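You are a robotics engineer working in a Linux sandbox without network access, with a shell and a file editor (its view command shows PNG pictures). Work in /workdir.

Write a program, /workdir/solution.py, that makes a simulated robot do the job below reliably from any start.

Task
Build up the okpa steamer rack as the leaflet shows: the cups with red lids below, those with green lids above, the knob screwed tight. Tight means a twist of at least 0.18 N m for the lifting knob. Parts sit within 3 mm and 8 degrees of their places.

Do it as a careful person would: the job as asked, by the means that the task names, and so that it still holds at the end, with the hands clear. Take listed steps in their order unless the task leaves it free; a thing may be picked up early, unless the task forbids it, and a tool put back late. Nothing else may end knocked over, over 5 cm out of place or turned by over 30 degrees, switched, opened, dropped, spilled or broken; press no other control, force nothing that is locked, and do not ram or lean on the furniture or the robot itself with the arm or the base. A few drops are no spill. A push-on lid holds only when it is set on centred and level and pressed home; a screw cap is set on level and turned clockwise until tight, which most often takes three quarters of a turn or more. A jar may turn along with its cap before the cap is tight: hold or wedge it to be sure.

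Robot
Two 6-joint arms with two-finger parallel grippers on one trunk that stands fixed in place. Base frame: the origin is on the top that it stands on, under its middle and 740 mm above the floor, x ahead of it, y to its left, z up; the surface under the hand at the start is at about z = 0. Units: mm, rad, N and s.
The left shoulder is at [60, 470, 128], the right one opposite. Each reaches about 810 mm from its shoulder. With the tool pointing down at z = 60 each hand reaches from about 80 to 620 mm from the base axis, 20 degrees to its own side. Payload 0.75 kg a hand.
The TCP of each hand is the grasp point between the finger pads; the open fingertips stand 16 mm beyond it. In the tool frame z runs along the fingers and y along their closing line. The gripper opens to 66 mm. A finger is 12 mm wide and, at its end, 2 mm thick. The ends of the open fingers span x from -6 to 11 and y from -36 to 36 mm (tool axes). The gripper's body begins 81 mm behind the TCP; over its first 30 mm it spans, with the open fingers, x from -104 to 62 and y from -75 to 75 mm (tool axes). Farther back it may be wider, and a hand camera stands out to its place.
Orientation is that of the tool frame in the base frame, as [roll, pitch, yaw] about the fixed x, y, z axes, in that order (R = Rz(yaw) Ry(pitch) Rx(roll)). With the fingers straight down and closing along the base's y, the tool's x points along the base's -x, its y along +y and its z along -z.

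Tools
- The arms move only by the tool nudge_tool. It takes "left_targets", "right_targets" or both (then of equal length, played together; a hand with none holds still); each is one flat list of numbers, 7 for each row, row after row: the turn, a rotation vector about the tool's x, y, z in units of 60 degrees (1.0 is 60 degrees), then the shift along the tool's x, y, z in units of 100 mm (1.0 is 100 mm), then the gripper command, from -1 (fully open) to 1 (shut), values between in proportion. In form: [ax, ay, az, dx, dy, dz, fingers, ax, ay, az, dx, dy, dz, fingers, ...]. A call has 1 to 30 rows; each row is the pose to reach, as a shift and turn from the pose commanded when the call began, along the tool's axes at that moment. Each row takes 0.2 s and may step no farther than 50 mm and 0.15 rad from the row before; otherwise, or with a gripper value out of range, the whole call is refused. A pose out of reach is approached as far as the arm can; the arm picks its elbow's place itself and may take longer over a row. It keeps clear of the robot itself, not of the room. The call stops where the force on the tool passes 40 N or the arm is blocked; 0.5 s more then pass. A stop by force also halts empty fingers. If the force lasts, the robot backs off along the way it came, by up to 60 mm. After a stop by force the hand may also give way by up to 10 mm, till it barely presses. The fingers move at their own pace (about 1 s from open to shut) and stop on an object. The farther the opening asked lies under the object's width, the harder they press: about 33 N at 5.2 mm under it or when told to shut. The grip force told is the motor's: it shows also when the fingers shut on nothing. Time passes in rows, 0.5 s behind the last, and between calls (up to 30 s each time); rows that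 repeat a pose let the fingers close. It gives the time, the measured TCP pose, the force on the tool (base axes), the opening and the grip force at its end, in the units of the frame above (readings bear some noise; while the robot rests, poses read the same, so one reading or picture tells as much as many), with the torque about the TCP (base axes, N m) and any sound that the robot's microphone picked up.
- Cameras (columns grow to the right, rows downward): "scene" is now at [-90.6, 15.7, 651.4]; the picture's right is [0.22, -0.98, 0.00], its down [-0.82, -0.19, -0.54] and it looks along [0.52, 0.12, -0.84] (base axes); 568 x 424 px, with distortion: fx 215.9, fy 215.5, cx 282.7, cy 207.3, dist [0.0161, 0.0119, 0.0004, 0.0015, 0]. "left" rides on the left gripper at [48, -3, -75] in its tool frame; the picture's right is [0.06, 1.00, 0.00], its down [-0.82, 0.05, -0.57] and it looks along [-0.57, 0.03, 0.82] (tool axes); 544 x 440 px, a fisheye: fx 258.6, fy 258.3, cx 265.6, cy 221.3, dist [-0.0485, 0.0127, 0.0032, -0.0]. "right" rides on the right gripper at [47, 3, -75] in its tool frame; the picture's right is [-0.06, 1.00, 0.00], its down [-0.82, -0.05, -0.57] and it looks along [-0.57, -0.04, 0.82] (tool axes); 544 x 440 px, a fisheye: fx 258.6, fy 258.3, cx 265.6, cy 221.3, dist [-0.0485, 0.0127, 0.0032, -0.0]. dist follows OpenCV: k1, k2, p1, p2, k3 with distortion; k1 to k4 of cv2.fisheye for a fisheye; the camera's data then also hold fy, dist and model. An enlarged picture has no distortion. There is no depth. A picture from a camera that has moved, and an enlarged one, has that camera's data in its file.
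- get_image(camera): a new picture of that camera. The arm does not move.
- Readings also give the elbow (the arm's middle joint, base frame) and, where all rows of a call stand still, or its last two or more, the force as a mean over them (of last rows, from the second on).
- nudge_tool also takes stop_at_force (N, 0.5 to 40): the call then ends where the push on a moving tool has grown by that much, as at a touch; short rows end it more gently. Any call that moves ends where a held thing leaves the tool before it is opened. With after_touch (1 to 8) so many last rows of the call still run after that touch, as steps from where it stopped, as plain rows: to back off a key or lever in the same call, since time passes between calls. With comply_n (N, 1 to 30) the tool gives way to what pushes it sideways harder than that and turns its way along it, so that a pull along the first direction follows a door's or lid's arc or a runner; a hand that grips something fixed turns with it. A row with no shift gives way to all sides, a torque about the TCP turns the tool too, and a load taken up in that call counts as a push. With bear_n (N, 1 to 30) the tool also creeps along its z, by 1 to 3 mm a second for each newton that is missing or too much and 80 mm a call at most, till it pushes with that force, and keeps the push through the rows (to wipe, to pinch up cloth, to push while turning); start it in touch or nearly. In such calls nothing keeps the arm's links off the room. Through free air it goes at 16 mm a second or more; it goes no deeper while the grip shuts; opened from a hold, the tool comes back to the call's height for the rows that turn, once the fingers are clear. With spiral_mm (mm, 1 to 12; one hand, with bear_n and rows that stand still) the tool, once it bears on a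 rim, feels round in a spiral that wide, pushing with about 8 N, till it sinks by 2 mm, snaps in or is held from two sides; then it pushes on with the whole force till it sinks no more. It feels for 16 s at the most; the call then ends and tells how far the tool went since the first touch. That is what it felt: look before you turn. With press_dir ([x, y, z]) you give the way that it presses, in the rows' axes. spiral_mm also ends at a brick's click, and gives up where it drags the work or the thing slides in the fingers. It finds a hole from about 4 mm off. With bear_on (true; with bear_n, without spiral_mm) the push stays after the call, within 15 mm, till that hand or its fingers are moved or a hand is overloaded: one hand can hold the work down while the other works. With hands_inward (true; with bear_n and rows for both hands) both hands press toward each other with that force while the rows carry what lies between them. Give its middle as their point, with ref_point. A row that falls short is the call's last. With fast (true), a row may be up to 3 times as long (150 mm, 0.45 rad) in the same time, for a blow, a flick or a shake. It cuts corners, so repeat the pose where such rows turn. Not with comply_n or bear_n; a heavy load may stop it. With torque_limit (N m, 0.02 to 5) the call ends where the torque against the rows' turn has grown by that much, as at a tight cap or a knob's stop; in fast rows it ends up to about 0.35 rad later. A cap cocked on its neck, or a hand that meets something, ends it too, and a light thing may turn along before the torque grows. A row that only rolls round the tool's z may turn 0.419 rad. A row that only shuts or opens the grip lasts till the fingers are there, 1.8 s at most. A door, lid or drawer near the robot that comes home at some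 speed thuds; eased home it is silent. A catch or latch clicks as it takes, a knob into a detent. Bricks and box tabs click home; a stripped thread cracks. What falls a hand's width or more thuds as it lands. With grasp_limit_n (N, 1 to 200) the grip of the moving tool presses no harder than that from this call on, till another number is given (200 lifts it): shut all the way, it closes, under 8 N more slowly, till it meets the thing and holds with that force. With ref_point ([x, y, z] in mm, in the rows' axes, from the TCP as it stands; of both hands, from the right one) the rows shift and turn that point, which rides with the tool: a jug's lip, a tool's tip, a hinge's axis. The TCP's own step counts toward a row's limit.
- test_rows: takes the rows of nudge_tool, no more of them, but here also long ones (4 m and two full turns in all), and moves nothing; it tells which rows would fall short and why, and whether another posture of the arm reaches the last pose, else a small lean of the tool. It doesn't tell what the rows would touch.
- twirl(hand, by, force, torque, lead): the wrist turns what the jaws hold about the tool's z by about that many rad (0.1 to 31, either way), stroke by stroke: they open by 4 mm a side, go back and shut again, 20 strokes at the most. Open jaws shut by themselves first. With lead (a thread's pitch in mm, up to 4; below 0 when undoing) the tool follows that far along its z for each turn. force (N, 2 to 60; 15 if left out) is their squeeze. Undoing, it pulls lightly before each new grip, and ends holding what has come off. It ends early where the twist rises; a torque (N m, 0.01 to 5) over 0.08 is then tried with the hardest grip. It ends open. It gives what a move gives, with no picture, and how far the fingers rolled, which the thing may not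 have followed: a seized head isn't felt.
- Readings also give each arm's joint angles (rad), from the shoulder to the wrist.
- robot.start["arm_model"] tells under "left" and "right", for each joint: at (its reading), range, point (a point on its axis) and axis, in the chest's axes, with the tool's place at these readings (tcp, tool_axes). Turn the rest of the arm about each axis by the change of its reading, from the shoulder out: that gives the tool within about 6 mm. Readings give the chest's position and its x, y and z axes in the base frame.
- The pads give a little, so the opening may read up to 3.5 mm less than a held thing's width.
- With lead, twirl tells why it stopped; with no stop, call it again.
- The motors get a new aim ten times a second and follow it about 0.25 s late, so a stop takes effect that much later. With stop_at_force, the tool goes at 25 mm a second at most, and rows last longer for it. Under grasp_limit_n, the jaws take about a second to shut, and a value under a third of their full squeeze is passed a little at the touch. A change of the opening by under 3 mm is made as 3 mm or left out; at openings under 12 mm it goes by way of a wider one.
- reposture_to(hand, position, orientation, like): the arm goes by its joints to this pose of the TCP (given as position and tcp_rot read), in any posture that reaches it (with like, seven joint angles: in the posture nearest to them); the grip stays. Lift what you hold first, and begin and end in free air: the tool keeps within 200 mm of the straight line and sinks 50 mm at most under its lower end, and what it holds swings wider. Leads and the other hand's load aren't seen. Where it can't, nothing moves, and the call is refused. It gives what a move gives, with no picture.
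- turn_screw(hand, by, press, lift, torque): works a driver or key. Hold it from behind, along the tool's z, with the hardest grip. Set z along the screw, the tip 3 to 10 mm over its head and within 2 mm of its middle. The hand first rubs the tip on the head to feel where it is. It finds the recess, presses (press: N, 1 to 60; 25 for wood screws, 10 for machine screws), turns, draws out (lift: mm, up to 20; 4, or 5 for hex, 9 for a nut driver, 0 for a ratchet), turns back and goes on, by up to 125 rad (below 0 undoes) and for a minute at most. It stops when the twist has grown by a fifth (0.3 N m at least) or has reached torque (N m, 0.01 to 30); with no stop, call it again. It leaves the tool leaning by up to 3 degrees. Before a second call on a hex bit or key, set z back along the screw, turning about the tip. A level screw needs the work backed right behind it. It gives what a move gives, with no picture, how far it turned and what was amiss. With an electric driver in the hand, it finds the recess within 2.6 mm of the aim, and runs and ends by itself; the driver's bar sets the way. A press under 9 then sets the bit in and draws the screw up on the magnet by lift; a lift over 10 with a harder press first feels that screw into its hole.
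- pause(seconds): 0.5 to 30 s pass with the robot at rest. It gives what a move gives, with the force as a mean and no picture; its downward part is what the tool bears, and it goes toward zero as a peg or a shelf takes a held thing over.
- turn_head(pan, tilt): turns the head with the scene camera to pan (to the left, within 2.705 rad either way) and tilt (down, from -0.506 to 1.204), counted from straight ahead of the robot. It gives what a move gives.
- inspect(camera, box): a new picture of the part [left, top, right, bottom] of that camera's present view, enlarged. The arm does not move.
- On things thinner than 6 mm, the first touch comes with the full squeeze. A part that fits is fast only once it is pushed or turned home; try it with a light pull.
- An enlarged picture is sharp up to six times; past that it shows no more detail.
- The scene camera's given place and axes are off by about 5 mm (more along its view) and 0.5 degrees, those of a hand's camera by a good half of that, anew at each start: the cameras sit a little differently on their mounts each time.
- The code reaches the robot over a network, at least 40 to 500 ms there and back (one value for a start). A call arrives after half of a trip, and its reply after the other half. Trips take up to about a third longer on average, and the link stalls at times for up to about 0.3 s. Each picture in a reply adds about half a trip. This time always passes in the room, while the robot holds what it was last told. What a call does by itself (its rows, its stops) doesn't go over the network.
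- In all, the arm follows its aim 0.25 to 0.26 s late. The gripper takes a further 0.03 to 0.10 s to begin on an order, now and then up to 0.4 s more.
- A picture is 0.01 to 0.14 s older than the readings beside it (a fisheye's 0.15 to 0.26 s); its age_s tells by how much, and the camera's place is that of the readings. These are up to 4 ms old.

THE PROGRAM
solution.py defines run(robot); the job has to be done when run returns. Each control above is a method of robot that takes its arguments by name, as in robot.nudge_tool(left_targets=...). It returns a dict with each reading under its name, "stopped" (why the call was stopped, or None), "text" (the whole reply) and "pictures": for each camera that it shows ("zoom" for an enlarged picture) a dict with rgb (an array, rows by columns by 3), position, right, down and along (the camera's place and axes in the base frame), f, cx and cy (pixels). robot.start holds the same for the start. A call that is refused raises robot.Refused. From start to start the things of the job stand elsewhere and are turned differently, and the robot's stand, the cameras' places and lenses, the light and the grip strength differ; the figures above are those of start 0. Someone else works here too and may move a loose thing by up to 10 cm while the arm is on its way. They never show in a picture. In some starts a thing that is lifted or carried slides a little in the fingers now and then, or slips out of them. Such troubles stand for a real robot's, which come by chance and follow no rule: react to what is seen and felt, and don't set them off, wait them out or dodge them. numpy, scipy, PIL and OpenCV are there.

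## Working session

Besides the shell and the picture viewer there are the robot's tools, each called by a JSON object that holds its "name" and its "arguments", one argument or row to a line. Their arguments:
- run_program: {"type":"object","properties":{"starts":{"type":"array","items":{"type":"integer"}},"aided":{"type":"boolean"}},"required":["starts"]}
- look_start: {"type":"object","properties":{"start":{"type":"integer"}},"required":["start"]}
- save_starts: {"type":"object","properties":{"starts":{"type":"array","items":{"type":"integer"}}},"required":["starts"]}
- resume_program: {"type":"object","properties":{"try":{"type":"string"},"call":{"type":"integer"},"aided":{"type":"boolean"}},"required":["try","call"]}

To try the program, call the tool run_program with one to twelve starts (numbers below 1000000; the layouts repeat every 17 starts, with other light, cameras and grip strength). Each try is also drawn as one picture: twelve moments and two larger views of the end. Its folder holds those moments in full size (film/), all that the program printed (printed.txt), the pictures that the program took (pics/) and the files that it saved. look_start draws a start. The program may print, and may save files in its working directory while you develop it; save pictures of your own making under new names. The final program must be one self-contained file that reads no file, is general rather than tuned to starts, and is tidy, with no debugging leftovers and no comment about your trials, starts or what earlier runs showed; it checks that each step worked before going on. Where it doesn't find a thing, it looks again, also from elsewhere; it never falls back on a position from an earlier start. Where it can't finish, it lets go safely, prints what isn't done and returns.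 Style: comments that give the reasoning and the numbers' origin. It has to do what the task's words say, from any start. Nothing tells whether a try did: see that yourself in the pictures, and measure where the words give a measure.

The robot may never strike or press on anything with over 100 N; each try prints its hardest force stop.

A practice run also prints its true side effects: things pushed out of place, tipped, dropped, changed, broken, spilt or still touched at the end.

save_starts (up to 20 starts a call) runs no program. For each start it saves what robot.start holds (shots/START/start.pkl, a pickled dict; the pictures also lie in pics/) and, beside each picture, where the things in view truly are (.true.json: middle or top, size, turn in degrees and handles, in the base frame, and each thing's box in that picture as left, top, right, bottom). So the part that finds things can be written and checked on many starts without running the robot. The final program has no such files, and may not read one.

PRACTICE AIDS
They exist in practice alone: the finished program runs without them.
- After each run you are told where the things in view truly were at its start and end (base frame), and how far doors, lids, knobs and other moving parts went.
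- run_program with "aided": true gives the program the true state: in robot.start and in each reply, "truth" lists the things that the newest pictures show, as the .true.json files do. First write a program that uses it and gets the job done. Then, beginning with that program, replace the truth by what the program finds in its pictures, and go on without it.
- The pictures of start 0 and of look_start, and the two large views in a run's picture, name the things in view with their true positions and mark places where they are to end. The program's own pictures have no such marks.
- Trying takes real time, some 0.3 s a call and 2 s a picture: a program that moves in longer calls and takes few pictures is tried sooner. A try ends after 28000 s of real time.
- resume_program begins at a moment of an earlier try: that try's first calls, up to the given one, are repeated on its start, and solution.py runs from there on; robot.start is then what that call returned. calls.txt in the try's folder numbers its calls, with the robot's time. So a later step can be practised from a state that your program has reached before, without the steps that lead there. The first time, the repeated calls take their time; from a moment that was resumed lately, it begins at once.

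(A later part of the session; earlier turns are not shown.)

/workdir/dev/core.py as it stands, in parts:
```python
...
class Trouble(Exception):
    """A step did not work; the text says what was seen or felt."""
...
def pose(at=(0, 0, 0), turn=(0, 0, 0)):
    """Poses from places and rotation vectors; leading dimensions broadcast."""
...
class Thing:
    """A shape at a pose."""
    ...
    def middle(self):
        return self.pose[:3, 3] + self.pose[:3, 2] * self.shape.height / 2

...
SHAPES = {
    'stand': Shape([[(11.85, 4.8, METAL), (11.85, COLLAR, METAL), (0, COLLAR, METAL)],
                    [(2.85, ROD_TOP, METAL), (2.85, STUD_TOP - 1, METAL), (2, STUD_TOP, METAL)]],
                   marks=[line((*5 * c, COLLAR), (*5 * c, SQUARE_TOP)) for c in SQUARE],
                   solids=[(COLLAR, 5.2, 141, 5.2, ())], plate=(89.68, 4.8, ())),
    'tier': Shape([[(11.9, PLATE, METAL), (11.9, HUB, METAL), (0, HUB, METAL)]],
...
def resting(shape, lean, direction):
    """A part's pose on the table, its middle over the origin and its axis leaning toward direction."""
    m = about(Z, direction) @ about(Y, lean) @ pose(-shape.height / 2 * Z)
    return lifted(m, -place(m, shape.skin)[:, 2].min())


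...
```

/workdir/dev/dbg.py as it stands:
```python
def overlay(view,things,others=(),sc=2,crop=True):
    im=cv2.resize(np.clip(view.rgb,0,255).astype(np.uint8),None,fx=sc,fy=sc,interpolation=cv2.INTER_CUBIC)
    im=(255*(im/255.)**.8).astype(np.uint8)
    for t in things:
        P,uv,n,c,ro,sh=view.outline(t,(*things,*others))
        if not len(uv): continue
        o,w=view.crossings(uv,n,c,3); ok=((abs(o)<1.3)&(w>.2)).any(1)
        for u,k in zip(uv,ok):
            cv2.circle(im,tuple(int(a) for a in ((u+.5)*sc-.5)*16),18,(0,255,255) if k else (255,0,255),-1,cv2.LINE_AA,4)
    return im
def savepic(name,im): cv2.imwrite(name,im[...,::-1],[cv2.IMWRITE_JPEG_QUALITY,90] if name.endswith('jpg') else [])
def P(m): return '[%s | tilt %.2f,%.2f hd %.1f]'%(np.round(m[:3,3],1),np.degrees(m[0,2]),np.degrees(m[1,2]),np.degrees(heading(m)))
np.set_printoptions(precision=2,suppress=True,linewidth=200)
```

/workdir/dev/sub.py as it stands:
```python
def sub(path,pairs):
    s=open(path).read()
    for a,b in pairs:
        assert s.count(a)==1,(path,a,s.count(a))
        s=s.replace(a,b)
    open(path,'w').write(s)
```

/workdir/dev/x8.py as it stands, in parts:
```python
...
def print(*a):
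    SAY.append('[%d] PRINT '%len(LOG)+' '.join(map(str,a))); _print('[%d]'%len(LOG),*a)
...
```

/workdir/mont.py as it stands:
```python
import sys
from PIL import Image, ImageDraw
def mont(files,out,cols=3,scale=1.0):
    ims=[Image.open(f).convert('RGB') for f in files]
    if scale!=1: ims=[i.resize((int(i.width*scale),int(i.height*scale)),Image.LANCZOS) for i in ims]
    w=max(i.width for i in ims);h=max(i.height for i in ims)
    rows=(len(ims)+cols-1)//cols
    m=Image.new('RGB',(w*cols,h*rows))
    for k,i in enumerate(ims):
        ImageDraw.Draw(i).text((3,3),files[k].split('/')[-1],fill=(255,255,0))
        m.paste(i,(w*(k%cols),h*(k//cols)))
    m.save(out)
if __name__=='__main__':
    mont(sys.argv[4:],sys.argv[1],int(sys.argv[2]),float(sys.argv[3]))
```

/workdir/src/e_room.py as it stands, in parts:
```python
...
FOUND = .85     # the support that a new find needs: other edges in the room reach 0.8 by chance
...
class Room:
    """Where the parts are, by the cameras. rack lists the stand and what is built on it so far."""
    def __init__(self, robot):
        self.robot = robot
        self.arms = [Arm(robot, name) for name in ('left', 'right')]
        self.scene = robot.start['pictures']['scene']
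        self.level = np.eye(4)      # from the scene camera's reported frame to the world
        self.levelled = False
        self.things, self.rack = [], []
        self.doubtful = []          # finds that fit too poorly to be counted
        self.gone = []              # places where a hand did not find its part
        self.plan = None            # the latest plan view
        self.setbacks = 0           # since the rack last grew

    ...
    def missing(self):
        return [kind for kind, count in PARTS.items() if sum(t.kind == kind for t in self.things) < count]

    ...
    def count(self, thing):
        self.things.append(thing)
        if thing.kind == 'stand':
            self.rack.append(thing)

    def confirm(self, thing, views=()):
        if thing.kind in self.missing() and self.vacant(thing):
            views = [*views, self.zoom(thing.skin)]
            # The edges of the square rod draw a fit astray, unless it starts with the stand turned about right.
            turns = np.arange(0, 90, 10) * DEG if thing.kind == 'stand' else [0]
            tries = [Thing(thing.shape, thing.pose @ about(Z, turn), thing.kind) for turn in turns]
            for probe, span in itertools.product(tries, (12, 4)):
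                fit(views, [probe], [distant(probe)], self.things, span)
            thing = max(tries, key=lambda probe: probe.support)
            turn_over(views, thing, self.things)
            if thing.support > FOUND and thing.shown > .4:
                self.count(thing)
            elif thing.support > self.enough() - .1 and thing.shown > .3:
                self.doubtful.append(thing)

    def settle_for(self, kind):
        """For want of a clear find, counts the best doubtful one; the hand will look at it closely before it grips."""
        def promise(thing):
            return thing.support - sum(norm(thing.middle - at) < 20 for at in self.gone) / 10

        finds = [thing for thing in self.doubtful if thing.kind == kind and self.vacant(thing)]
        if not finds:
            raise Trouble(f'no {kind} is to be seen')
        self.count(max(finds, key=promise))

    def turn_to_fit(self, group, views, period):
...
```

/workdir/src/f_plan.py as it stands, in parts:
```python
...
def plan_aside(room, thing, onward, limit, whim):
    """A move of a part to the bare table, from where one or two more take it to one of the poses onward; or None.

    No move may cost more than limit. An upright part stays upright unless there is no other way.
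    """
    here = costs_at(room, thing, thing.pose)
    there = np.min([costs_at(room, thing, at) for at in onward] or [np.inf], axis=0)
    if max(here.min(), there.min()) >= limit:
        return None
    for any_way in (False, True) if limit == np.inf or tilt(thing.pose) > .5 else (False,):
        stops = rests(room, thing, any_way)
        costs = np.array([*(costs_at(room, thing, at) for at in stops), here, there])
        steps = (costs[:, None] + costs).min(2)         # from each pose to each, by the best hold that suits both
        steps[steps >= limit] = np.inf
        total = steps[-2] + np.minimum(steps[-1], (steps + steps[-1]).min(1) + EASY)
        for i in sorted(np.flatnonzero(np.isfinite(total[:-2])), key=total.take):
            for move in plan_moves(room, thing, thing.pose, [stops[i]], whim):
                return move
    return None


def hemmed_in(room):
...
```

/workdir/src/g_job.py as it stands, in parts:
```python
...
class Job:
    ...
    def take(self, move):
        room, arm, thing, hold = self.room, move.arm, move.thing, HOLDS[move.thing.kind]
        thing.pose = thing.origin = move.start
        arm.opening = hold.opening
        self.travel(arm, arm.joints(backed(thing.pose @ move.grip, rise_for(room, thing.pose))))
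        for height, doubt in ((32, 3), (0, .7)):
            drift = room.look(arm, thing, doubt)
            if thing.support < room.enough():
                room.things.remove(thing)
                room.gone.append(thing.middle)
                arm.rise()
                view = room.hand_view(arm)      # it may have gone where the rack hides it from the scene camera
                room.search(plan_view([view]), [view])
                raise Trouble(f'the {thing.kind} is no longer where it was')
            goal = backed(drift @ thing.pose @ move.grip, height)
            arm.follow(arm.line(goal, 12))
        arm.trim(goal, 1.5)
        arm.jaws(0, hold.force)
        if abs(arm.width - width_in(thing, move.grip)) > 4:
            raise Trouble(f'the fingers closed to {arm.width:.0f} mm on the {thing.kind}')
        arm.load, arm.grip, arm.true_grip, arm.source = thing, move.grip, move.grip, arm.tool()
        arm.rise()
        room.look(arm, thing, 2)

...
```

```bash
cd /workdir; PYTHONPATH=$PYTHONPATH:dev python3 - <<'E'
from sub import sub
sub('src/e_room.py',[
("        self.gone = []              # places where a hand did not find its part\n",
 "        self.gone = []              # places where a part was not found by the hand, or could not be gripped\n"),
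("""    def confirm(self, thing, views=()):
""","""    def forget(self, thing):
        \"\"\"Has a part sought anew: it was moved, or badly measured, or other edges were taken for it.\"\"\"
        self.things.remove(thing)
        self.gone.append(thing.middle)

    def failures_at(self, thing):
        return sum(norm(thing.middle - at) < 20 for at in self.gone)

    def confirm(self, thing, views=()):
        \"\"\"Counts a find that holds up in a close picture. One that has failed twice no longer ends the search.\"\"\"
"""),
("            if thing.support > FOUND and thing.shown > .4:\n",
 "            if thing.support > FOUND and thing.shown > .4 and self.failures_at(thing) < 2:\n"),
("""        def promise(thing):
            return thing.support - sum(norm(thing.middle - at) < 20 for at in self.gone) / 10

""",""),
("        self.count(max(finds, key=promise))\n",
 "        self.count(max(finds, key=lambda thing: thing.support - self.failures_at(thing) / 10))\n"),
])
sub('src/f_plan.py',[
("""            return move
    raise Trouble(f'no grip takes""","""            return move
    for thing in parts:
        room.forget(thing)
    raise Trouble(f'no grip takes"""),
])
sub('src/g_job.py',[
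("""                room.things.remove(thing)
                room.gone.append(thing.middle)
""","""                room.forget(thing)
"""),
])
E
diff -r /tmp/src_047 src; cat dev/build.py
cat > dev/x19.py <<'E'
# resume with a false sleeve that keeps turning up first
RESUME='/workdir/runs/052_start224/cp_388.pkl'
def false_sleeve():
    return Thing(SHAPES['sleeve'],pose((86,-604,4.5))@resting(SHAPES['sleeve'],np.pi/2,.5),'sleeve')
_restore=restore
def restore(path,robot):
    job=_restore(path,robot); r=job.room
    r.things=[t for t in r.things if t.kind!='sleeve']+[false_sleeve()]
    return job
_fit2=fit
def fit(views,things,freedoms,others=(),span=8):
    if len(things)==1 and things[0].kind=='sleeve' and things[0].middle[1]<-590:
        things[0].support,things[0].shown=.95,.45; return
    return _fit2(views,things,freedoms,others,span)
_search=Room.search
def search(self,*a,**k):
    if 'sleeve' in self.missing(): self.confirm(false_sleeve())
    _search(self,*a,**k)
Room.search=search
_add2=Job.add_part
def add_part2(self):
    r=self.room
    if any(t.kind=='sleeve' for t in r.rack) or r.setbacks>6:
        r.setbacks=99; raise Trouble('dev stop')
    print('SLEEVE',[(round(float(t.support),2),round(t.shown,2),t.middle.round(0).tolist()) for t in r.things if t.kind=='sleeve'])
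    _add2(self)
Job.add_part=add_part2
E
python3 dev/build.py dev/dbg.py dev/rec.py dev/x8.py dev/x19.py
```

```text
diff -r /tmp/src_047/e_room.py src/e_room.py
40c40
<         self.gone = []              # places where a hand did not find its part
---
>         self.gone = []              # places where a part was not found by the hand, or could not be gripped
182a183,190
>     def forget(self, thing):
>         """Has a part sought anew: it was moved, or badly measured, or other edges were taken for it."""
>         self.things.remove(thing)
>         self.gone.append(thing.middle)
> 
>     def failures_at(self, thing):
>         return sum(norm(thing.middle - at) < 20 for at in self.gone)
> 
183a192
>         """Counts a find that holds up in a close picture. One that has failed twice no longer ends the search."""
193c202
<             if thing.support > FOUND and thing.shown > .4:
---
>             if thing.support > FOUND and thing.shown > .4 and self.failures_at(thing) < 2:
200,202d208
<         def promise(thing):
<             return thing.support - sum(norm(thing.middle - at) < 20 for at in self.gone) / 10
< 
206c212
<         self.count(max(finds, key=promise))
---
>         self.count(max(finds, key=lambda thing: thing.support - self.failures_at(thing) / 10))
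diff -r /tmp/src_047/f_plan.py src/f_plan.py
207a208,209
>     for thing in parts:
>         room.forget(thing)
diff -r /tmp/src_047/g_job.py src/g_job.py
106,107c106
<                 room.things.remove(thing)
<                 room.gone.append(thing.middle)
---
>                 room.forget(thing)
"""python3 dev/build.py [driver.py ...] -> solution.py (and dev/core.py without driver)"""
import glob,sys
core=''.join(open(f).read() for f in sorted(glob.glob('/workdir/src/*.py')))
open('/workdir/dev/core.py','w').write(core)
open('/workdir/solution.py','w').write(core.rstrip('\n')+'\n'+''.join('\n\n'+open(f).read() for f in sys.argv[1:]))
```

{"name": "resume_program", "arguments": {
  "try": "052_start224",
  "call": 388
}}

```text
start 224: the program ran to its end; ended at 723 s after 89 calls; force stops 0; side effects: none; picture: runs/053_start224/film.png
truly, at the start (base frame, mm): steamer stand middle [311.0, 136.0, 80.0], turned 25.0 degrees; steamer tier middle [418.0, 490.0, 24.0], turned -90.0 degrees; red okpa cup middle [211.0, 587.0, 35.0], turned 1.0 degrees; red okpa cup middle [259.0, -102.0, 35.0], turned -155.0 degrees; red okpa cup middle [101.0, 317.0, 26.0], turned -3.0 degrees; red okpa cup middle [489.0, 88.0, 26.0], turned 173.0 degrees; steamer tier middle [443.0, -281.0, 24.0], turned 174.0 degrees; green okpa cup middle [132.0, -242.0, 26.0], turned 129.0 degrees; green okpa cup middle [213.0, 450.0, 35.0], turned 58.0 degrees; green okpa cup middle [103.0, -23.0, 26.0], turned 113.0 degrees; green okpa cup middle [373.0, 270.0, 25.0], turned -179.0 degrees; spacer sleeve middle [426.0, 279.0, 13.0], turned 0.0 degrees; lifting knob middle [393.0, -60.0, 23.0], turned 149.0 degrees; right cup board middle [360.0, -150.0,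 5.0], turned -90.0 degrees; steamer leaflet middle [639.0, 170.0, 133.0], turned -89.0 degrees; left cup board middle [360.0, 450.0, 5.0], turned -90.0 degrees
truly, at the end (base frame, mm): steamer stand middle [311.0, 136.0, 80.0], turned 25.0 degrees; steamer tier middle [311.0, 136.0, 60.0], turned -153.0 degrees; red okpa cup middle [256.0, 155.0, 44.0], turned -111.0 degrees; red okpa cup middle [366.0, 117.0, 44.0], turned 147.0 degrees; red okpa cup middle [328.0, 191.0, 44.0], turned 76.0 degrees; red okpa cup middle [292.0, 79.0, 44.0], turned -171.0 degrees; steamer tier middle [443.0, -281.0, 24.0], turned 174.0 degrees; green okpa cup middle [132.0, -242.0, 26.0], turned 129.0 degrees; green okpa cup middle [213.0, 450.0, 35.0], turned 58.0 degrees; green okpa cup middle [103.0, -23.0, 26.0], turned 113.0 degrees; green okpa cup middle [130.0, 96.0, 26.0], turned 145.0 degrees; spacer sleeve middle [311.0, 135.0, 95.0], turned -122.0 degrees; lifting knob middle [393.0, -60.0, 23.0], turned 149.0 degrees; left cup board middle [360.0, 450.0, 5.0], turned -90.0 degrees; yellow t-shirt middle [300.0, 744.0, 35.0], its own corners (two of the hem, then the upper outer ends) [[295.0, 663.0, 2.0], [277.0, 739.0, 1.0], [398.0, 760.0, 1.0], [227.0, 683.0, 3.0]], the middle of its top edge [353.0, 836.0, 2.0], 17% lying open; right cup board middle [360.0, -150.0, 5.0], turned -90.0 degrees
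[13] SLEEVE [(0.95, 0.45, [86.0, -604.0, 17.0])]
[13] Looking again: no grip takes the sleeve anywhere.
[26] SLEEVE [(0.95, 0.45, [86.0, -604.0, 17.0])]
[26] Looking again: no grip takes the sleeve anywhere.
[40] SLEEVE [(0.95, 1.0, [422.0, 275.0, 17.0])]
[87] Looking again: dev stop.
[89] Not done: tier, green cup, green cup, green cup, green cup, knob, tightening the knob.
[89] real 570 cpu 25
```

```bash
cd /workdir; python3 dev/build.py; awk 'length>120' solution.py; grep -n -E "pickle|say\(|truth|open\(|RESUME|start[0-9]|trial" solution.py; python3 -m pyflakes solution.py 2>&1 | head; python3 -c "import ast;ast.parse(open('solution.py').read())"; cp solution.py /tmp/sol_clean_054.py; rm -rf /tmp/src_054; cp -r src /tmp/src_054; md5sum solution.py; wc solution.py
```

```text
python3.13: No module named pyflakes
d21c9def6f7b71f84c9d91b4fe848715  solution.py
 1879 12903 97224 solution.py
```

{"name": "run_program", "arguments": {
  "starts": [232,233,234,235,236,237,238,239,240,258,242,243]
}}

```text
start 232: the program ran to its end; ended at 974 s after 604 calls; force stops 0; side effects: none; picture: runs/054_start232/film.png
truly, at the start (base frame, mm): steamer stand middle [290.0, 144.0, 80.0], turned -64.0 degrees; steamer tier middle [418.0, 490.0, 24.0], turned -90.0 degrees; red okpa cup middle [260.0, 553.0, 35.0], turned -15.0 degrees; red okpa cup middle [238.0, -165.0, 35.0], turned 130.0 degrees; red okpa cup middle [207.0, 445.0, 35.0], turned 96.0 degrees; red okpa cup middle [336.0, -55.0, 35.0], turned -119.0 degrees; steamer tier middle [425.0, -267.0, 24.0], turned 103.0 degrees; green okpa cup middle [107.0, -245.0, 26.0], turned 24.0 degrees; green okpa cup middle [135.0, 338.0, 26.0], turned 176.0 degrees; green okpa cup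 middle [112.0, -34.0, 26.0], turned -1.0 degrees; green okpa cup middle [412.0, 333.0, 35.0], turned 83.0 degrees; spacer sleeve middle [484.0, 73.0, 20.0], turned 156.0 degrees; lifting knob middle [506.0, -28.0, 23.0], turned -68.0 degrees; right cup board middle [360.0, -150.0, 5.0], turned -90.0 degrees; steamer leaflet middle [649.0, 124.0, 133.0], turned -90.0 degrees; left cup board middle [360.0, 450.0, 5.0], turned -90.0 degrees
truly, at the end (base frame, mm): steamer stand middle [291.0, 143.0, 80.0], turned -64.0 degrees; steamer tier middle [292.0, 143.0, 60.0], turned -154.0 degrees; red okpa cup middle [236.0, 163.0, 44.0], turned -101.0 degrees; red okpa cup middle [347.0, 125.0, 44.0], turned 85.0 degrees; red okpa cup middle [274.0, 88.0, 44.0], turned -83.0 degrees; steamer tier middle [291.0, 143.0, 130.0], turned -155.0 degrees; green okpa cup middle [348.0, 123.0, 114.0], turned -33.0 degrees; green okpa cup middle [236.0, 164.0, 114.0], turned 168.0 degrees; green okpa cup middle [271.0, 88.0, 114.0], turned 30.0 degrees; green okpa cup middle [311.0, 199.0, 114.0], turned 57.0 degrees; lifting knob middle [291.0, 143.0, 159.0], turned -37.0 degrees; left cup board middle [360.0, 450.0, 5.0], turned -90.0 degrees; yellow t-shirt middle [300.0, 744.0, 35.0], its own corners (two of the hem, then the upper outer ends) [[295.0, 663.0, 2.0], [277.0, 739.0, 1.0], [398.0, 761.0, 1.0], [227.0, 683.0, 3.0]], the middle of its top edge [352.0, 836.0, 2.0], 17% lying open; right cup board middle [360.0, -150.0, 5.0], turned -90.0 degrees
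Looking again: the left arm stopped short: stopped in row 6 (left hand): the held thing left the tool; the commanded pose is now the measured one.
The rack is built and its knob is tight.

start 233: the program ran to its end; ended at 1140 s after 593 calls; force stops 0; side effects: none; picture: runs/054_start233/film.png
truly, at the start (base frame, mm): steamer stand middle [271.0, 97.0, 80.0], turned 176.0 degrees; steamer tier middle [396.0, 396.0, 24.0], turned 93.0 degrees; red okpa cup middle [204.0, 465.0, 35.0], turned 103.0 degrees; red okpa cup middle [20.0, -296.0, 26.0], turned 34.0 degrees; red okpa cup middle [66.0, 237.0, 26.0], turned 124.0 degrees; red okpa cup middle [444.0, -90.0, 25.0], turned -176.0 degrees; steamer tier middle [485.0, -333.0, 24.0], turned 95.0 degrees; green okpa cup middle [261.0, -362.0, 35.0], turned 149.0 degrees; green okpa cup middle [238.0, 379.0, 35.0], turned 130.0 degrees; green okpa cup middle [258.0, -261.0, 35.0], turned -175.0 degrees; green okpa cup middle [482.0, -22.0, 26.0], turned -22.0 degrees; spacer sleeve middle [325.0, 266.0, 29.0], turned 6.0 degrees; lifting knob middle [499.0, 116.0, 14.0], turned 27.0 degrees; right cup board middle [355.0, -281.0, 5.0], turned -91.0 degrees; steamer leaflet middle [647.0, 47.0, 133.0], turned -89.0 degrees; left cup board middle [360.0, 365.0, 5.0], turned -90.0 degrees
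truly, at the end (base frame, mm): steamer stand middle [270.0, 99.0, 80.0], turned 175.0 degrees; steamer tier middle [269.0, 98.0, 60.0], turned 85.0 degrees; red okpa cup middle [223.0, 61.0, 44.0], turned 127.0 degrees; red okpa cup middle [231.0, 144.0, 44.0], turned 146.0 degrees; red okpa cup middle [306.0, 53.0, 44.0], turned -161.0 degrees; steamer tier middle [270.0, 99.0, 130.0], turned 175.0 degrees; green okpa cup middle [307.0, 53.0, 114.0], turned 130.0 degrees; green okpa cup middle [231.0, 144.0, 114.0], turned 94.0 degrees; green okpa cup middle [314.0, 137.0, 114.0], turned -108.0 degrees; green okpa cup middle [224.0, 61.0, 114.0], turned 6.0 degrees; lifting knob middle [270.0, 99.0, 159.0], turned -28.0 degrees; left cup board middle [360.0, 365.0, 5.0], turned -90.0 degrees; yellow t-shirt middle [300.0, 644.0, 35.0], its own corners (two of the hem, then the upper outer ends) [[295.0, 563.0, 2.0], [277.0, 639.0, 1.0], [398.0, 661.0, 1.0], [227.0, 583.0, 3.0]], the middle of its top edge [352.0, 736.0, 2.0], 17% lying open; right cup board middle [355.0, -281.0, 5.0], turned -91.0 degrees
The rack is built and its knob is tight.

start 234: the program ran to its end; ended at 1178 s after 638 calls; force stops 0; side effects: none; picture: runs/054_start234/film.png
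truly, at the start (base frame, mm): steamer stand middle [328.0, 171.0, 80.0], turned 166.0 degrees; steamer tier middle [418.0, 490.0, 24.0], turned -90.0 degrees; red okpa cup middle [152.0, 603.0, 25.0], turned 16.0 degrees; red okpa cup middle [238.0, -165.0, 35.0], turned 130.0 degrees; red okpa cup middle [275.0, 341.0, 35.0], turned -50.0 degrees; red okpa cup middle [334.0, 45.0, 25.0], turned -165.0 degrees; steamer tier middle [443.0, -248.0, 24.0], turned -59.0 degrees; green okpa cup middle [151.0, -266.0, 26.0], turned -146.0 degrees; green okpa cup middle [144.0, 312.0, 26.0], turned -174.0 degrees; green okpa cup middle [154.0, -16.0, 25.0], turned -117.0 degrees; green okpa cup middle [380.0, 328.0, 35.0], turned 93.0 degrees; spacer sleeve middle [490.0, 205.0, 20.0], turned -113.0 degrees; lifting knob middle [464.0, -53.0, 23.0], turned -39.0 degrees; right cup board middle [360.0, -150.0, 5.0], turned -90.0 degrees; steamer leaflet middle [640.0, 245.0, 133.0], turned -89.0 degrees; left cup board middle [360.0, 450.0, 5.0], turned -90.0 degrees
truly, at the end (base frame, mm): steamer stand middle [330.0, 170.0, 80.0], turned 166.0 degrees; steamer tier middle [330.0, 170.0, 60.0], turned -103.0 degrees; red okpa cup middle [361.0, 121.0, 44.0], turned -176.0 degrees; red okpa cup middle [280.0, 139.0, 44.0], turned -152.0 degrees; red okpa cup middle [299.0, 220.0, 44.0], turned -72.0 degrees; steamer tier middle [330.0, 170.0, 130.0], turned 76.0 degrees; green okpa cup middle [361.0, 120.0, 114.0], turned 85.0 degrees; green okpa cup middle [280.0, 140.0, 114.0], turned -167.0 degrees; green okpa cup middle [381.0, 200.0, 114.0], turned -62.0 degrees; green okpa cup middle [300.0, 220.0, 114.0], turned 73.0 degrees; lifting knob middle [330.0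, 170.0, 159.0], turned -50.0 degrees; left cup board middle [360.0, 450.0, 5.0], turned -90.0 degrees; yellow t-shirt middle [300.0, 744.0, 35.0], its own corners (two of the hem, then the upper outer ends) [[295.0, 663.0, 2.0], [277.0, 739.0, 1.0], [398.0, 761.0, 1.0], [227.0, 683.0, 3.0]], the middle of its top edge [352.0, 836.0, 2.0], 17% lying open; steamer leaflet middle [640.0, 245.0, 133.0], turned -89.0 degrees; right cup board middle [360.0, -150.0, 5.0], turned -90.0 degrees
The rack is built and its knob is tight.

start 235: the program ran to its end; ended at 873 s after 593 calls; force stops 0; side effects: none; picture: runs/054_start235/film.png
truly, at the start (base frame, mm): steamer stand middle [278.0, -51.0, 80.0], turned 86.0 degrees; steamer tier middle [479.0, 303.0, 24.0], turned -93.0 degrees; red okpa cup middle [51.0, 294.0, 26.0], turned -108.0 degrees; red okpa cup middle [273.0, -316.0, 35.0], turned -118.0 degrees; red okpa cup middle [130.0, 148.0, 26.0], turned 23.0 degrees; red okpa cup middle [469.0, -228.0, 35.0], turned -173.0 degrees; steamer tier middle [494.0, -395.0, 24.0], turned 88.0 degrees; green okpa cup middle [233.0, -442.0, 35.0], turned 88.0 degrees; green okpa cup middle [274.0, 382.0, 35.0], turned -11.0 degrees; green okpa cup middle [126.0, -212.0, 26.0], turned -110.0 degrees; green okpa cup middle [366.0, 112.0, 35.0], turned 40.0 degrees; spacer sleeve middle [460.0, 75.0, 13.0], turned -2.0 degrees; lifting knob middle [466.0, -56.0, 14.0], turned 9.0 degrees; yellow t-shirt middle [300.0, 544.0, 35.0], its own corners (two of the hem, then the upper outer ends) [[295.0, 463.0, 2.0], [277.0, 539.0, 1.0], [398.0, 561.0, 1.0], [227.0, 483.0, 3.0]], the middle of its top edge [352.0, 636.0, 2.0], 17% lying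 open; right cup board middle [358.0, -343.0, 5.0], turned -92.0 degrees; left cup board middle [360.0, 250.0, 5.0], turned -90.0 degrees
truly, at the end (base frame, mm): steamer stand middle [278.0, -51.0, 80.0], turned 86.0 degrees; steamer tier middle [278.0, -51.0, 60.0], turned 175.0 degrees; red okpa cup middle [324.0, -13.0, 44.0], turned -11.0 degrees; red okpa cup middle [233.0, -89.0, 44.0], turned -56.0 degrees; red okpa cup middle [241.0, -6.0, 44.0], turned 38.0 degrees; red okpa cup middle [316.0, -96.0, 44.0], turned -146.0 degrees; steamer tier middle [278.0, -51.0, 130.0], turned 175.0 degrees; green okpa cup middle [317.0, -96.0, 114.0], turned 140.0 degrees; green okpa cup middle [324.0, -12.0, 114.0], turned 12.0 degrees; green okpa cup middle [233.0, -89.0, 114.0], turned -103.0 degrees; green okpa cup middle [241.0, -5.0, 114.0], turned 26.0 degrees; lifting knob middle [278.0, -51.0, 159.0], turned 8.0 degrees; yellow t-shirt middle [300.0, 544.0, 35.0], its own corners (two of the hem, then the upper outer ends) [[295.0, 463.0, 2.0], [277.0, 539.0, 1.0], [398.0, 561.0, 1.0], [227.0, 483.0, 3.0]], the middle of its top edge [352.0, 636.0, 2.0], 17% lying open; right cup board middle [358.0, -343.0, 5.0], turned -92.0 degrees; left cup board middle [360.0, 250.0, 5.0], turned -90.0 degrees
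Looking again: the left arm stopped short: stopped in row 7 (left hand): the held thing left the tool; the commanded pose is now the measured one.
The rack is built and its knob is tight.

start 236: the program ran to its end; ended at 1075 s after 582 calls; force stops 0; side effects: none; picture: runs/054_start236/film.png
truly, at the start (base frame, mm): steamer stand middle [307.0, 41.0, 80.0], turned 86.0 degrees; steamer tier middle [448.0, 381.0, 24.0], turned 175.0 degrees; red okpa cup middle [101.0, 221.0, 26.0], turned 45.0 degrees; red okpa cup middle [239.0, -245.0, 35.0], turned 128.0 degrees; red okpa cup middle [268.0, 343.0, 35.0], turned -140.0 degrees; red okpa cup middle [475.0, 61.0, 26.0], turned -18.0 degrees; steamer tier middle [485.0, -301.0, 24.0], turned -65.0 degrees; green okpa cup middle [264.0, -350.0, 35.0], turned 124.0 degrees; green okpa cup middle [158.0, 351.0, 26.0], turned -103.0 degrees; green okpa cup middle [242.0, -157.0, 35.0], turned 168.0 degrees; green okpa cup middle [404.0, 163.0, 25.0], turned 180.0 degrees; spacer sleeve middle [472.0, 138.0, 20.0], turned 141.0 degrees; lifting knob middle [488.0, -38.0, 14.0], turned -126.0 degrees; right cup board middle [361.0, -234.0, 5.0], turned -92.0 degrees; steamer leaflet middle [640.0, 50.0, 133.0], turned -90.0 degrees; left cup board middle [360.0, 350.0, 5.0], turned -90.0 degrees
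truly, at the end (base frame, mm): steamer stand middle [307.0, 40.0, 80.0], turned 85.0 degrees; steamer tier middle [307.0, 40.0, 60.0], turned 85.0 degrees; red okpa cup middle [269.0, 85.0, 44.0], turned 63.0 degrees; red okpa cup middle [345.0, -5.0, 44.0], turned 102.0 degrees; red okpa cup middle [262.0, 1.0, 44.0], turned -160.0 degrees; steamer tier middle [307.0, 40.0, 130.0], turned -5.0 degrees; green okpa cup middle [344.0, -5.0, 114.0], turned 75.0 degrees; green okpa cup middle [270.0, 84.0, 114.0], turned -113.0 degrees; green okpa cup middle [263.0, 2.0, 114.0], turned 175.0 degrees; green okpa cup middle [353.0, 77.0, 114.0], turned -144.0 degrees; lifting knob middle [307.0, 40.0, 159.0], turned -127.0 degrees; left cup board middle [360.0, 350.0, 5.0], turned -90.0 degrees; yellow t-shirt middle [300.0, 644.0, 35.0], its own corners (two of the hem, then the upper outer ends) [[295.0, 563.0, 2.0], [277.0, 639.0, 1.0], [398.0, 661.0, 1.0], [227.0, 583.0, 3.0]], the middle of its top edge [352.0, 736.0, 2.0], 17% lying open; right cup board middle [361.0, -234.0, 5.0], turned -92.0 degrees
The rack is built and its knob is tight.

start 237: the program ran to its end; ended at 807 s after 585 calls; force stops 0; side effects: none; picture: runs/054_start237/film.png
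truly, at the start (base frame, mm): steamer stand middle [325.0, 7.0, 80.0], turned -91.0 degrees; steamer tier middle [424.0, 384.0, 24.0], turned -90.0 degrees; red okpa cup middle [53.0, 252.0, 26.0], turned -119.0 degrees; red okpa cup middle [241.0, -268.0, 35.0], turned 131.0 degrees; red okpa cup middle [139.0, 303.0, 26.0], turned -3.0 degrees; red okpa cup middle [478.0, 33.0, 26.0], turned 95.0 degrees; steamer tier middle [445.0, -346.0, 24.0], turned 161.0 degrees; green okpa cup middle [206.0, -361.0, 35.0], turned -124.0 degrees; green okpa cup middle [236.0, 213.0, 35.0], turned 153.0 degrees; green okpa cup middle [114.0, -113.0, 26.0], turned -82.0 degrees; green okpa cup middle [398.0, 183.0, 30.0], turned -105.0 degrees; spacer sleeve middle [370.0, 258.0, 29.0], turned 133.0 degrees; lifting knob middle [494.0, -44.0, 14.0], turned -124.0 degrees; right cup board middle [362.0, -251.0, 5.0], turned -89.0 degrees; steamer leaflet middle [640.0, 50.0, 133.0], turned -90.0 degrees; left cup board middle [366.0, 344.0, 5.0], turned -90.0 degrees
truly, at the end (base frame, mm): steamer stand middle [325.0, 7.0, 80.0], turned -93.0 degrees; steamer tier middle [324.0, 7.0, 60.0], turned 178.0 degrees; red okpa cup middle [284.0, 51.0, 44.0], turned -113.0 degrees; red okpa cup middle [281.0, -33.0, 44.0], turned 149.0 degrees; red okpa cup middle [365.0, -35.0, 44.0], turned -48.0 degrees; steamer tier middle [325.0, 8.0, 130.0], turned 178.0 degrees; green okpa cup middle [364.0, -35.0, 114.0], turned -158.0 degrees; green okpa cup middle [284.0, 51.0, 114.0], turned 144.0 degrees; green okpa cup middle [281.0, -32.0, 114.0], turned -103.0 degrees; green okpa cup middle [367.0, 47.0, 114.0], turned -106.0 degrees; lifting knob middle [325.0, 7.0, 159.0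], turned -132.0 degrees; yellow t-shirt middle [300.0, 644.0, 35.0], its own corners (two of the hem, then the upper outer ends) [[295.0, 563.0, 2.0], [277.0, 639.0, 1.0], [398.0, 660.0, 1.0], [227.0, 583.0, 3.0]], the middle of its top edge [353.0, 736.0, 2.0], 17% lying open; left cup board middle [366.0, 344.0, 5.0], turned -90.0 degrees; right cup board middle [362.0, -251.0, 5.0], turned -89.0 degrees
The rack is built and its knob is tight.

start 238: the program ran to its end; ended at 951 s after 589 calls; force stops 0; side effects: none; picture: runs/054_start238/film.png
truly, at the start (base frame, mm): steamer stand middle [339.0, 150.0, 80.0], turned 90.0 degrees; steamer tier middle [407.0, 474.0, 24.0], turned 85.0 degrees; red okpa cup middle [113.0, 291.0, 26.0], turned -158.0 degrees; red okpa cup middle [261.0, -224.0, 35.0], turned 100.0 degrees; red okpa cup middle [233.0, 519.0, 35.0], turned -72.0 degrees; red okpa cup middle [328.0, -68.0, 35.0], turned 79.0 degrees; steamer tier middle [425.0, -278.0, 24.0], turned -102.0 degrees; green okpa cup middle [238.0, -303.0, 35.0], turned 90.0 degrees; green okpa cup middle [204.0, 430.0, 35.0], turned 5.0 degrees; green okpa cup middle [111.0, -67.0, 26.0], turned 134.0 degrees; green okpa cup middle [472.0, 312.0, 35.0], turned 75.0 degrees; spacer sleeve middle [473.0, 154.0, 20.0], turned 31.0 degrees; lifting knob middle [484.0, 75.0, 14.0], turned 10.0 degrees; right cup board middle [360.0, -200.0, 5.0], turned -90.0 degrees; steamer leaflet middle [640.0, 100.0, 133.0], turned -90.0 degrees; left cup board middle [360.0, 400.0, 5.0], turned -90.0 degrees
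truly, at the end (base frame, mm): steamer stand middle [341.0, 151.0, 80.0], turned 89.0 degrees; steamer tier middle [341.0, 151.0, 60.0], turned -1.0 degrees; red okpa cup middle [299.0, 194.0, 44.0], turned -68.0 degrees; red okpa cup middle [381.0, 109.0, 44.0], turned 24.0 degrees; red okpa cup middle [298.0, 110.0, 44.0], turned 133.0 degrees; steamer tier middle [340.0, 151.0, 130.0], turned -1.0 degrees; green okpa cup middle [381.0, 110.0, 114.0], turned 62.0 degrees; green okpa cup middle [300.0, 192.0, 114.0], turned -29.0 degrees; green okpa cup middle [298.0, 111.0, 114.0], turned 149.0 degrees; green okpa cup middle [382.0, 193.0, 114.0], turned 59.0 degrees; lifting knob middle [341.0, 151.0, 159.0], turned -16.0 degrees; left cup board middle [360.0, 400.0, 5.0], turned -90.0 degrees; yellow t-shirt middle [300.0, 694.0, 35.0], its own corners (two of the hem, then the upper outer ends) [[295.0, 613.0, 2.0], [277.0, 689.0, 1.0], [398.0, 710.0, 1.0], [227.0, 633.0, 3.0]], the middle of its top edge [353.0, 786.0, 2.0], 17% lying open; right cup board middle [360.0, -200.0, 5.0], turned -90.0 degrees
The rack is built and its knob is tight.

start 239: the program ran to its end; ended at 879 s after 575 calls; force stops 0; side effects: none; picture: runs/054_start239/film.png
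truly, at the start (base frame, mm): steamer stand middle [336.0, 68.0, 80.0], turned -82.0 degrees; steamer tier middle [414.0, 421.0, 24.0], turned 89.0 degrees; red okpa cup middle [87.0, 333.0, 26.0], turned -81.0 degrees; red okpa cup middle [248.0, -199.0, 35.0], turned 171.0 degrees; red okpa cup middle [115.0, 219.0, 26.0], turned 32.0 degrees; red okpa cup middle [488.0, -35.0, 26.0], turned -78.0 degrees; steamer tier middle [414.0, -372.0, 24.0], turned -175.0 degrees; green okpa cup middle [251.0, -337.0, 35.0], turned 130.0 degrees; green okpa cup middle [271.0, 356.0, 35.0], turned -178.0 degrees; green okpa cup middle [234.0, -110.0, 35.0], turned 26.0 degrees; green okpa cup middle [397.0, 226.0, 35.0], turned 85.0 degrees; spacer sleeve middle [475.0, 269.0, 29.0], turned -175.0 degrees; lifting knob middle [387.0, -163.0, 23.0], turned -96.0 degrees; yellow t-shirt middle [300.0, 644.0, 35.0], its own corners (two of the hem, then the upper outer ends) [[295.0, 563.0, 2.0], [277.0, 639.0, 1.0], [398.0, 660.0, 1.0], [227.0, 583.0, 3.0]], the middle of its top edge [353.0, 736.0, 2.0], 17% lying open; right cup board middle [354.0, -251.0, 5.0], turned -90.0 degrees; left cup board middle [360.0, 350.0, 5.0], turned -90.0 degrees
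truly, at the end (base frame, mm): steamer stand middle [337.0, 66.0, 80.0], turned -82.0 degrees; steamer tier middle [337.0, 66.0, 60.0], turned 9.0 degrees; red okpa cup middle [384.0, 32.0, 44.0], turned 18.0 degrees; red okpa cup middle [303.0, 18.0, 44.0], turned 179.0 degrees; red okpa cup middle [290.0, 101.0, 44.0], turned 54.0 degrees; red okpa cup middle [372.0, 114.0, 44.0], turned -152.0 degrees; steamer tier middle [337.0, 66.0, 130.0], turned -81.0 degrees; green okpa cup middle [385.0, 33.0, 114.0], turned 110.0 degrees; green okpa cup middle [372.0, 115.0, 114.0], turned 168.0 degrees; green okpa cup middle [302.0, 19.0, 114.0], turned -11.0 degrees; green okpa cup middle [290.0, 101.0, 114.0], turned 81.0 degrees; lifting knob middle [337.0, 66.0, 159.0], turned -129.0 degrees; yellow t-shirt middle [300.0, 644.0, 35.0], its own corners (two of the hem, then the upper outer ends) [[295.0, 563.0, 2.0], [277.0, 639.0, 1.0], [398.0, 660.0, 1.0], [227.0, 583.0, 3.0]], the middle of its top edge [353.0, 736.0, 2.0], 17% lying open; left cup board middle [360.0, 350.0, 5.0], turned -90.0 degrees; right cup board middle [354.0, -251.0, 5.0], turned -90.0 degrees
Looking again: the red cup is no longer where it was.
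The rack is built and its knob is tight.

start 240: the program ran to its end; ended at 1009 s after 620 calls; force stops 0; side effects: none; picture: runs/054_start240/film.png
truly, at the start (base frame, mm): steamer stand middle [293.0, 74.0, 80.0], turned 3.0 degrees; steamer tier middle [466.0, 395.0, 24.0], turned -84.0 degrees; red okpa cup middle [250.0, 460.0, 35.0], turned 62.0 degrees; red okpa cup middle [228.0, -261.0, 35.0], turned 130.0 degrees; red okpa cup middle [162.0, 233.0, 26.0], turned 119.0 degrees; red okpa cup middle [481.0, 48.0, 26.0], turned -66.0 degrees; steamer tier middle [432.0, -328.0, 24.0], turned 26.0 degrees; green okpa cup middle [227.0, -349.0, 35.0], turned 90.0 degrees; green okpa cup middle [118.0, 328.0, 26.0], turned -85.0 degrees; green okpa cup middle [205.0, -130.0, 35.0], turned 128.0 degrees; green okpa cup middle [501.0, -56.0, 26.0], turned -90.0 degrees; spacer sleeve middle [468.0, 153.0, 20.0], turned 5.0 degrees; lifting knob middle [423.0, -86.0, 14.0], turned -46.0 degrees; steamer leaflet middle [640.0, 50.0, 133.0], turned -90.0 degrees; right cup board middle [350.0, -247.0, 5.0], turned -90.0 degrees; left cup board middle [351.0, 341.0, 5.0], turned -88.0 degrees
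truly, at the end (base frame, mm): steamer stand middle [294.0, 75.0, 80.0], turned 3.0 degrees; steamer tier middle [294.0, 75.0, 60.0], turned -177.0 degrees; red okpa cup middle [255.0, 32.0, 44.0], turned 148.0 degrees; red okpa cup middle [250.0, 115.0, 44.0], turned 132.0 degrees; red okpa cup middle [338.0, 35.0, 44.0], turned -25.0 degrees; steamer tier middle [294.0, 75.0, 130.0], turned 93.0 degrees; green okpa cup middle [334.0, 119.0, 114.0], turned 153.0 degrees; green okpa cup middle [251.0, 116.0, 114.0], turned -80.0 degrees; green okpa cup middle [338.0, 34.0, 114.0], turned 69.0 degrees; green okpa cup middle [254.0, 30.0, 114.0], turned -68.0 degrees; lifting knob middle [294.0, 75.0, 159.0], turned -61.0 degrees; yellow t-shirt middle [300.0, 644.0, 35.0], its own corners (two of the hem, then the upper outer ends) [[295.0, 563.0, 2.0], [277.0, 639.0, 1.0], [398.0, 660.0, 1.0], [227.0, 583.0, 3.0]], the middle of its top edge [353.0, 736.0, 2.0], 17% lying open; left cup board middle [351.0, 341.0, 5.0], turned -88.0 degrees; right cup board middle [350.0, -247.0, 5.0], turned -90.0 degrees
Looking again: the red cup is no longer where it was.
The rack is built and its knob is tight.

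start 258: the program ran to its end; ended at 1070 s after 697 calls; force stops 0; side effects: none; picture: runs/054_start258/film.png
truly, at the start (base frame, mm): steamer stand middle [311.0, 136.0, 80.0], turned 25.0 degrees; steamer tier middle [418.0, 490.0, 24.0], turned -90.0 degrees; red okpa cup middle [211.0, 587.0, 35.0], turned 1.0 degrees; red okpa cup middle [259.0, -102.0, 35.0], turned -155.0 degrees; red okpa cup middle [101.0, 317.0, 26.0], turned -3.0 degrees; red okpa cup middle [489.0, 88.0, 26.0], turned 173.0 degrees; steamer tier middle [443.0, -281.0, 24.0], turned 174.0 degrees; green okpa cup middle [132.0, -242.0, 26.0], turned 129.0 degrees; green okpa cup middle [213.0, 450.0, 35.0], turned 58.0 degrees; green okpa cup middle [103.0, -23.0, 26.0], turned 113.0 degrees; green okpa cup middle [373.0, 270.0, 25.0], turned -179.0 degrees; spacer sleeve middle [426.0, 279.0, 13.0], turned 0.0 degrees; lifting knob middle [393.0, -60.0, 23.0], turned 149.0 degrees; right cup board middle [360.0, -150.0, 5.0], turned -90.0 degrees; steamer leaflet middle [639.0, 170.0, 133.0], turned -89.0 degrees; left cup board middle [360.0, 450.0, 5.0], turned -90.0 degrees
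truly, at the end (base frame, mm): steamer stand middle [312.0, 135.0, 80.0], turned 25.0 degrees; steamer tier middle [312.0, 135.0, 60.0], turned -151.0 degrees; red okpa cup middle [369.0, 118.0, 44.0], turned 158.0 degrees; red okpa cup middle [255.0, 153.0, 44.0], turned -62.0 degrees; red okpa cup middle [294.0, 79.0, 44.0], turned -170.0 degrees; steamer tier middle [312.0, 135.0, 130.0], turned -65.0 degrees; green okpa cup middle [367.0, 115.0, 114.0], turned 40.0 degrees; green okpa cup middle [331.0, 192.0, 114.0], turned 10.0 degrees; green okpa cup middle [293.0, 80.0, 114.0], turned 146.0 degrees; green okpa cup middle [256.0, 156.0, 114.0], turned 141.0 degrees; lifting knob middle [312.0, 135.0, 159.0], turned 120.0 degrees; left cup board middle [360.0, 450.0, 5.0], turned -90.0 degrees; yellow t-shirt middle [300.0, 744.0, 35.0], its own corners (two of the hem, then the upper outer ends) [[295.0, 663.0, 2.0], [277.0, 739.0, 1.0], [398.0, 760.0, 1.0], [227.0, 683.0, 3.0]], the middle of its top edge [353.0, 836.0, 2.0], 17% lying open; right cup board middle [360.0, -150.0, 5.0], turned -90.0 degrees
Looking again: no sleeve is to be seen.
The rack is built and its knob is tight.

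start 242: the program ran to its end; ended at 731 s after 548 calls; force stops 0; side effects: none; picture: runs/054_start242/film.png
truly, at the start (base frame, mm): steamer stand middle [330.0, 50.0, 80.0], turned -90.0 degrees; steamer tier middle [418.0, 390.0, 24.0], turned -90.0 degrees; red okpa cup middle [32.0, 301.0, 26.0], turned -176.0 degrees; red okpa cup middle [270.0, -268.0, 35.0], turned 149.0 degrees; red okpa cup middle [130.0, 233.0, 26.0], turned 121.0 degrees; red okpa cup middle [483.0, 55.0, 26.0], turned -9.0 degrees; steamer tier middle [479.0, -290.0, 24.0], turned -5.0 degrees; green okpa cup middle [238.0, -353.0, 35.0], turned 90.0 degrees; green okpa cup middle [265.0, 377.0, 35.0], turned 63.0 degrees; green okpa cup middle [152.0, -110.0, 25.0], turned -99.0 degrees; green okpa cup middle [330.0, 190.0, 30.0], turned 33.0 degrees; spacer sleeve middle [489.0, 143.0, 20.0], turned -111.0 degrees; lifting knob middle [507.0, -134.0, 23.0], turned 110.0 degrees; right cup board middle [360.0, -250.0, 5.0], turned -90.0 degrees; steamer leaflet middle [640.0, 50.0, 133.0], turned -90.0 degrees; left cup board middle [360.0, 350.0, 5.0], turned -90.0 degrees
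truly, at the end (base frame, mm): steamer stand middle [331.0, 49.0, 80.0], turned -90.0 degrees; steamer tier middle [331.0, 49.0, 60.0], turned -180.0 degrees; red okpa cup middle [371.0, 90.0, 44.0], turned -23.0 degrees; red okpa cup middle [372.0, 6.0, 44.0], turned 82.0 degrees; red okpa cup middle [289.0, 90.0, 44.0], turned 148.0 degrees; red okpa cup middle [288.0, 6.0, 44.0], turned -13.0 degrees; steamer tier middle [331.0, 48.0, 130.0], turned 90.0 degrees; green okpa cup middle [289.0, 6.0, 114.0], turned 54.0 degrees; green okpa cup middle [290.0, 90.0, 114.0], turned 28.0 degrees; green okpa cup middle [372.0, 7.0, 114.0], turned 171.0 degrees; green okpa cup middle [373.0, 90.0, 114.0], turned 51.0 degrees; lifting knob middle [331.0, 49.0, 159.0], turned 126.0 degrees; yellow t-shirt middle [300.0, 644.0, 35.0], its own corners (two of the hem, then the upper outer ends) [[295.0, 563.0, 2.0], [277.0, 639.0, 1.0], [398.0, 661.0, 1.0], [227.0, 583.0, 3.0]], the middle of its top edge [352.0, 736.0, 2.0], 17% lying open; left cup board middle [360.0, 350.0, 5.0], turned -90.0 degrees; right cup board middle [360.0, -249.0, 5.0], turned -90.0 degrees
The rack is built and its knob is tight.

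start 243: the program ran to its end; ended at 829 s after 560 calls; force stops 0; side effects: none; picture: runs/054_start243/film.png
truly, at the start (base frame, mm): steamer stand middle [323.0, 23.0, 80.0], turned -105.0 degrees; steamer tier middle [434.0, 389.0, 24.0], turned 167.0 degrees; red okpa cup middle [259.0, 260.0, 35.0], turned 30.0 degrees; red okpa cup middle [238.0, -265.0, 35.0], turned 130.0 degrees; red okpa cup middle [256.0, 375.0, 35.0], turned 171.0 degrees; red okpa cup middle [493.0, -44.0, 26.0], turned -97.0 degrees; steamer tier middle [467.0, -346.0, 24.0], turned -25.0 degrees; green okpa cup middle [211.0, -366.0, 35.0], turned 149.0 degrees; green okpa cup middle [103.0, 263.0, 26.0], turned 91.0 degrees; green okpa cup middle [238.0, -177.0, 35.0], turned 170.0 degrees; green okpa cup middle [359.0, 167.0, 25.0], turned 3.0 degrees; spacer sleeve middle [491.0, 50.0, 20.0], turned 0.0 degrees; lifting knob middle [461.0, -153.0, 23.0], turned -94.0 degrees; right cup board middle [360.0, -250.0, 5.0], turned -90.0 degrees; steamer leaflet middle [640.0, 50.0, 133.0], turned -90.0 degrees; left cup board middle [360.0, 350.0, 5.0], turned -90.0 degrees
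truly, at the end (base frame, mm): steamer stand middle [324.0, 22.0, 80.0], turned -106.0 degrees; steamer tier middle [323.0, 22.0, 60.0], turned 75.0 degrees; red okpa cup middle [293.0, 73.0, 44.0], turned 17.0 degrees; red okpa cup middle [353.0, -29.0, 44.0], turned 102.0 degrees; red okpa cup middle [273.0, -7.0, 44.0], turned 109.0 degrees; red okpa cup middle [373.0, 51.0, 44.0], turned -154.0 degrees; steamer tier middle [324.0, 22.0, 130.0], turned 74.0 degrees; green okpa cup middle [352.0, -31.0, 114.0], turned 108.0 degrees; green okpa cup middle [296.0, 73.0, 114.0], turned 110.0 degrees; green okpa cup middle [273.0, -7.0, 114.0], turned 171.0 degrees; green okpa cup middle [375.0, 50.0, 114.0], turned 9.0 degrees; lifting knob middle [324.0, 22.0, 159.0], turned -93.0 degrees; left cup board middle [360.0, 350.0, 5.0], turned -90.0 degrees; yellow t-shirt middle [300.0, 644.0, 35.0], its own corners (two of the hem, then the upper outer ends) [[295.0, 563.0, 2.0], [277.0, 639.0, 1.0], [398.0, 661.0, 1.0], [227.0, 583.0, 3.0]], the middle of its top edge [352.0, 736.0, 2.0], 17% lying open; right cup board middle [360.0, -250.0, 5.0], turned -90.0 degrees
The rack is built and its knob is tight.
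```

```bash
cd /workdir; rm -rf /tmp/ends; mkdir /tmp/ends; for d in runs/054_start*; do cp $(ls $d/pics/*_zoom.png|sort -V|tail -1) /tmp/ends/${d##*start}.png; done; python3 mont.py /tmp/m.png 4 0.8 /tmp/ends/*.png; cat /tmp/reds.py; sed -i 's/050/054/g' /tmp/reds.py; rm -rf /tmp/reds; mkdir -p /tmp/reds; python3 /tmp/reds.py; python3 mont.py /tmp/m2.png 4 0.8 /tmp/reds/*.png; md5sum solution.py runs/054_start243/solution.py
```

```text
import glob,os,re,shutil
import numpy as np, cv2
os.makedirs('/tmp/reds',exist_ok=True)
for f in glob.glob('/tmp/reds/*'): os.remove(f)
for d in sorted(glob.glob('runs/050_start*')):
    fs=sorted(glob.glob(d+'/pics/*_zoom.png'),key=lambda s:int(os.path.basename(s).split('_')[0]))
    import json
    last=json.load(open(fs[-1][:-4]+'.json'))
    best=None
    for f in fs:
        j=json.load(open(f[:-4]+'.json'))
        a=np.array(j.get('along')); b=np.array(last.get('along'))
        if a@b<np.cos(np.radians(4)) or np.linalg.norm(np.array(j['position'])-last['position'])>30: continue
        im=cv2.imread(f).astype(int)
        red=((im[...,2]>1.9*im[...,1])&(im[...,2]>80)).astype(np.uint8)
        n,l,st,_=cv2.connectedComponentsWithStats(red)
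        big=(st[1:,4]>3500).sum()
        if big>=4 or (best is None): best=f
    print(d,best,len(fs))
    shutil.copy(best,'/tmp/reds/'+d.split('start')[1]+'.png')
runs/054_start232 runs/054_start232/pics/361_zoom.png 186
runs/054_start233 runs/054_start233/pics/378_zoom.png 184
runs/054_start234 runs/054_start234/pics/397_zoom.png 191
runs/054_start235 runs/054_start235/pics/365_zoom.png 182
runs/054_start236 runs/054_start236/pics/343_zoom.png 176
runs/054_start237 runs/054_start237/pics/390_zoom.png 177
runs/054_start238 runs/054_start238/pics/357_zoom.png 173
runs/054_start239 runs/054_start239/pics/356_zoom.png 185
runs/054_start240 runs/054_start240/pics/386_zoom.png 191
runs/054_start242 runs/054_start242/pics/359_zoom.png 167
runs/054_start243 runs/054_start243/pics/340_zoom.png 174
runs/054_start258 runs/054_start258/pics/481_zoom.png 258
d21c9def6f7b71f84c9d91b4fe848715  solution.py
d21c9def6f7b71f84c9d91b4fe848715  runs/054_start243/solution.py
```

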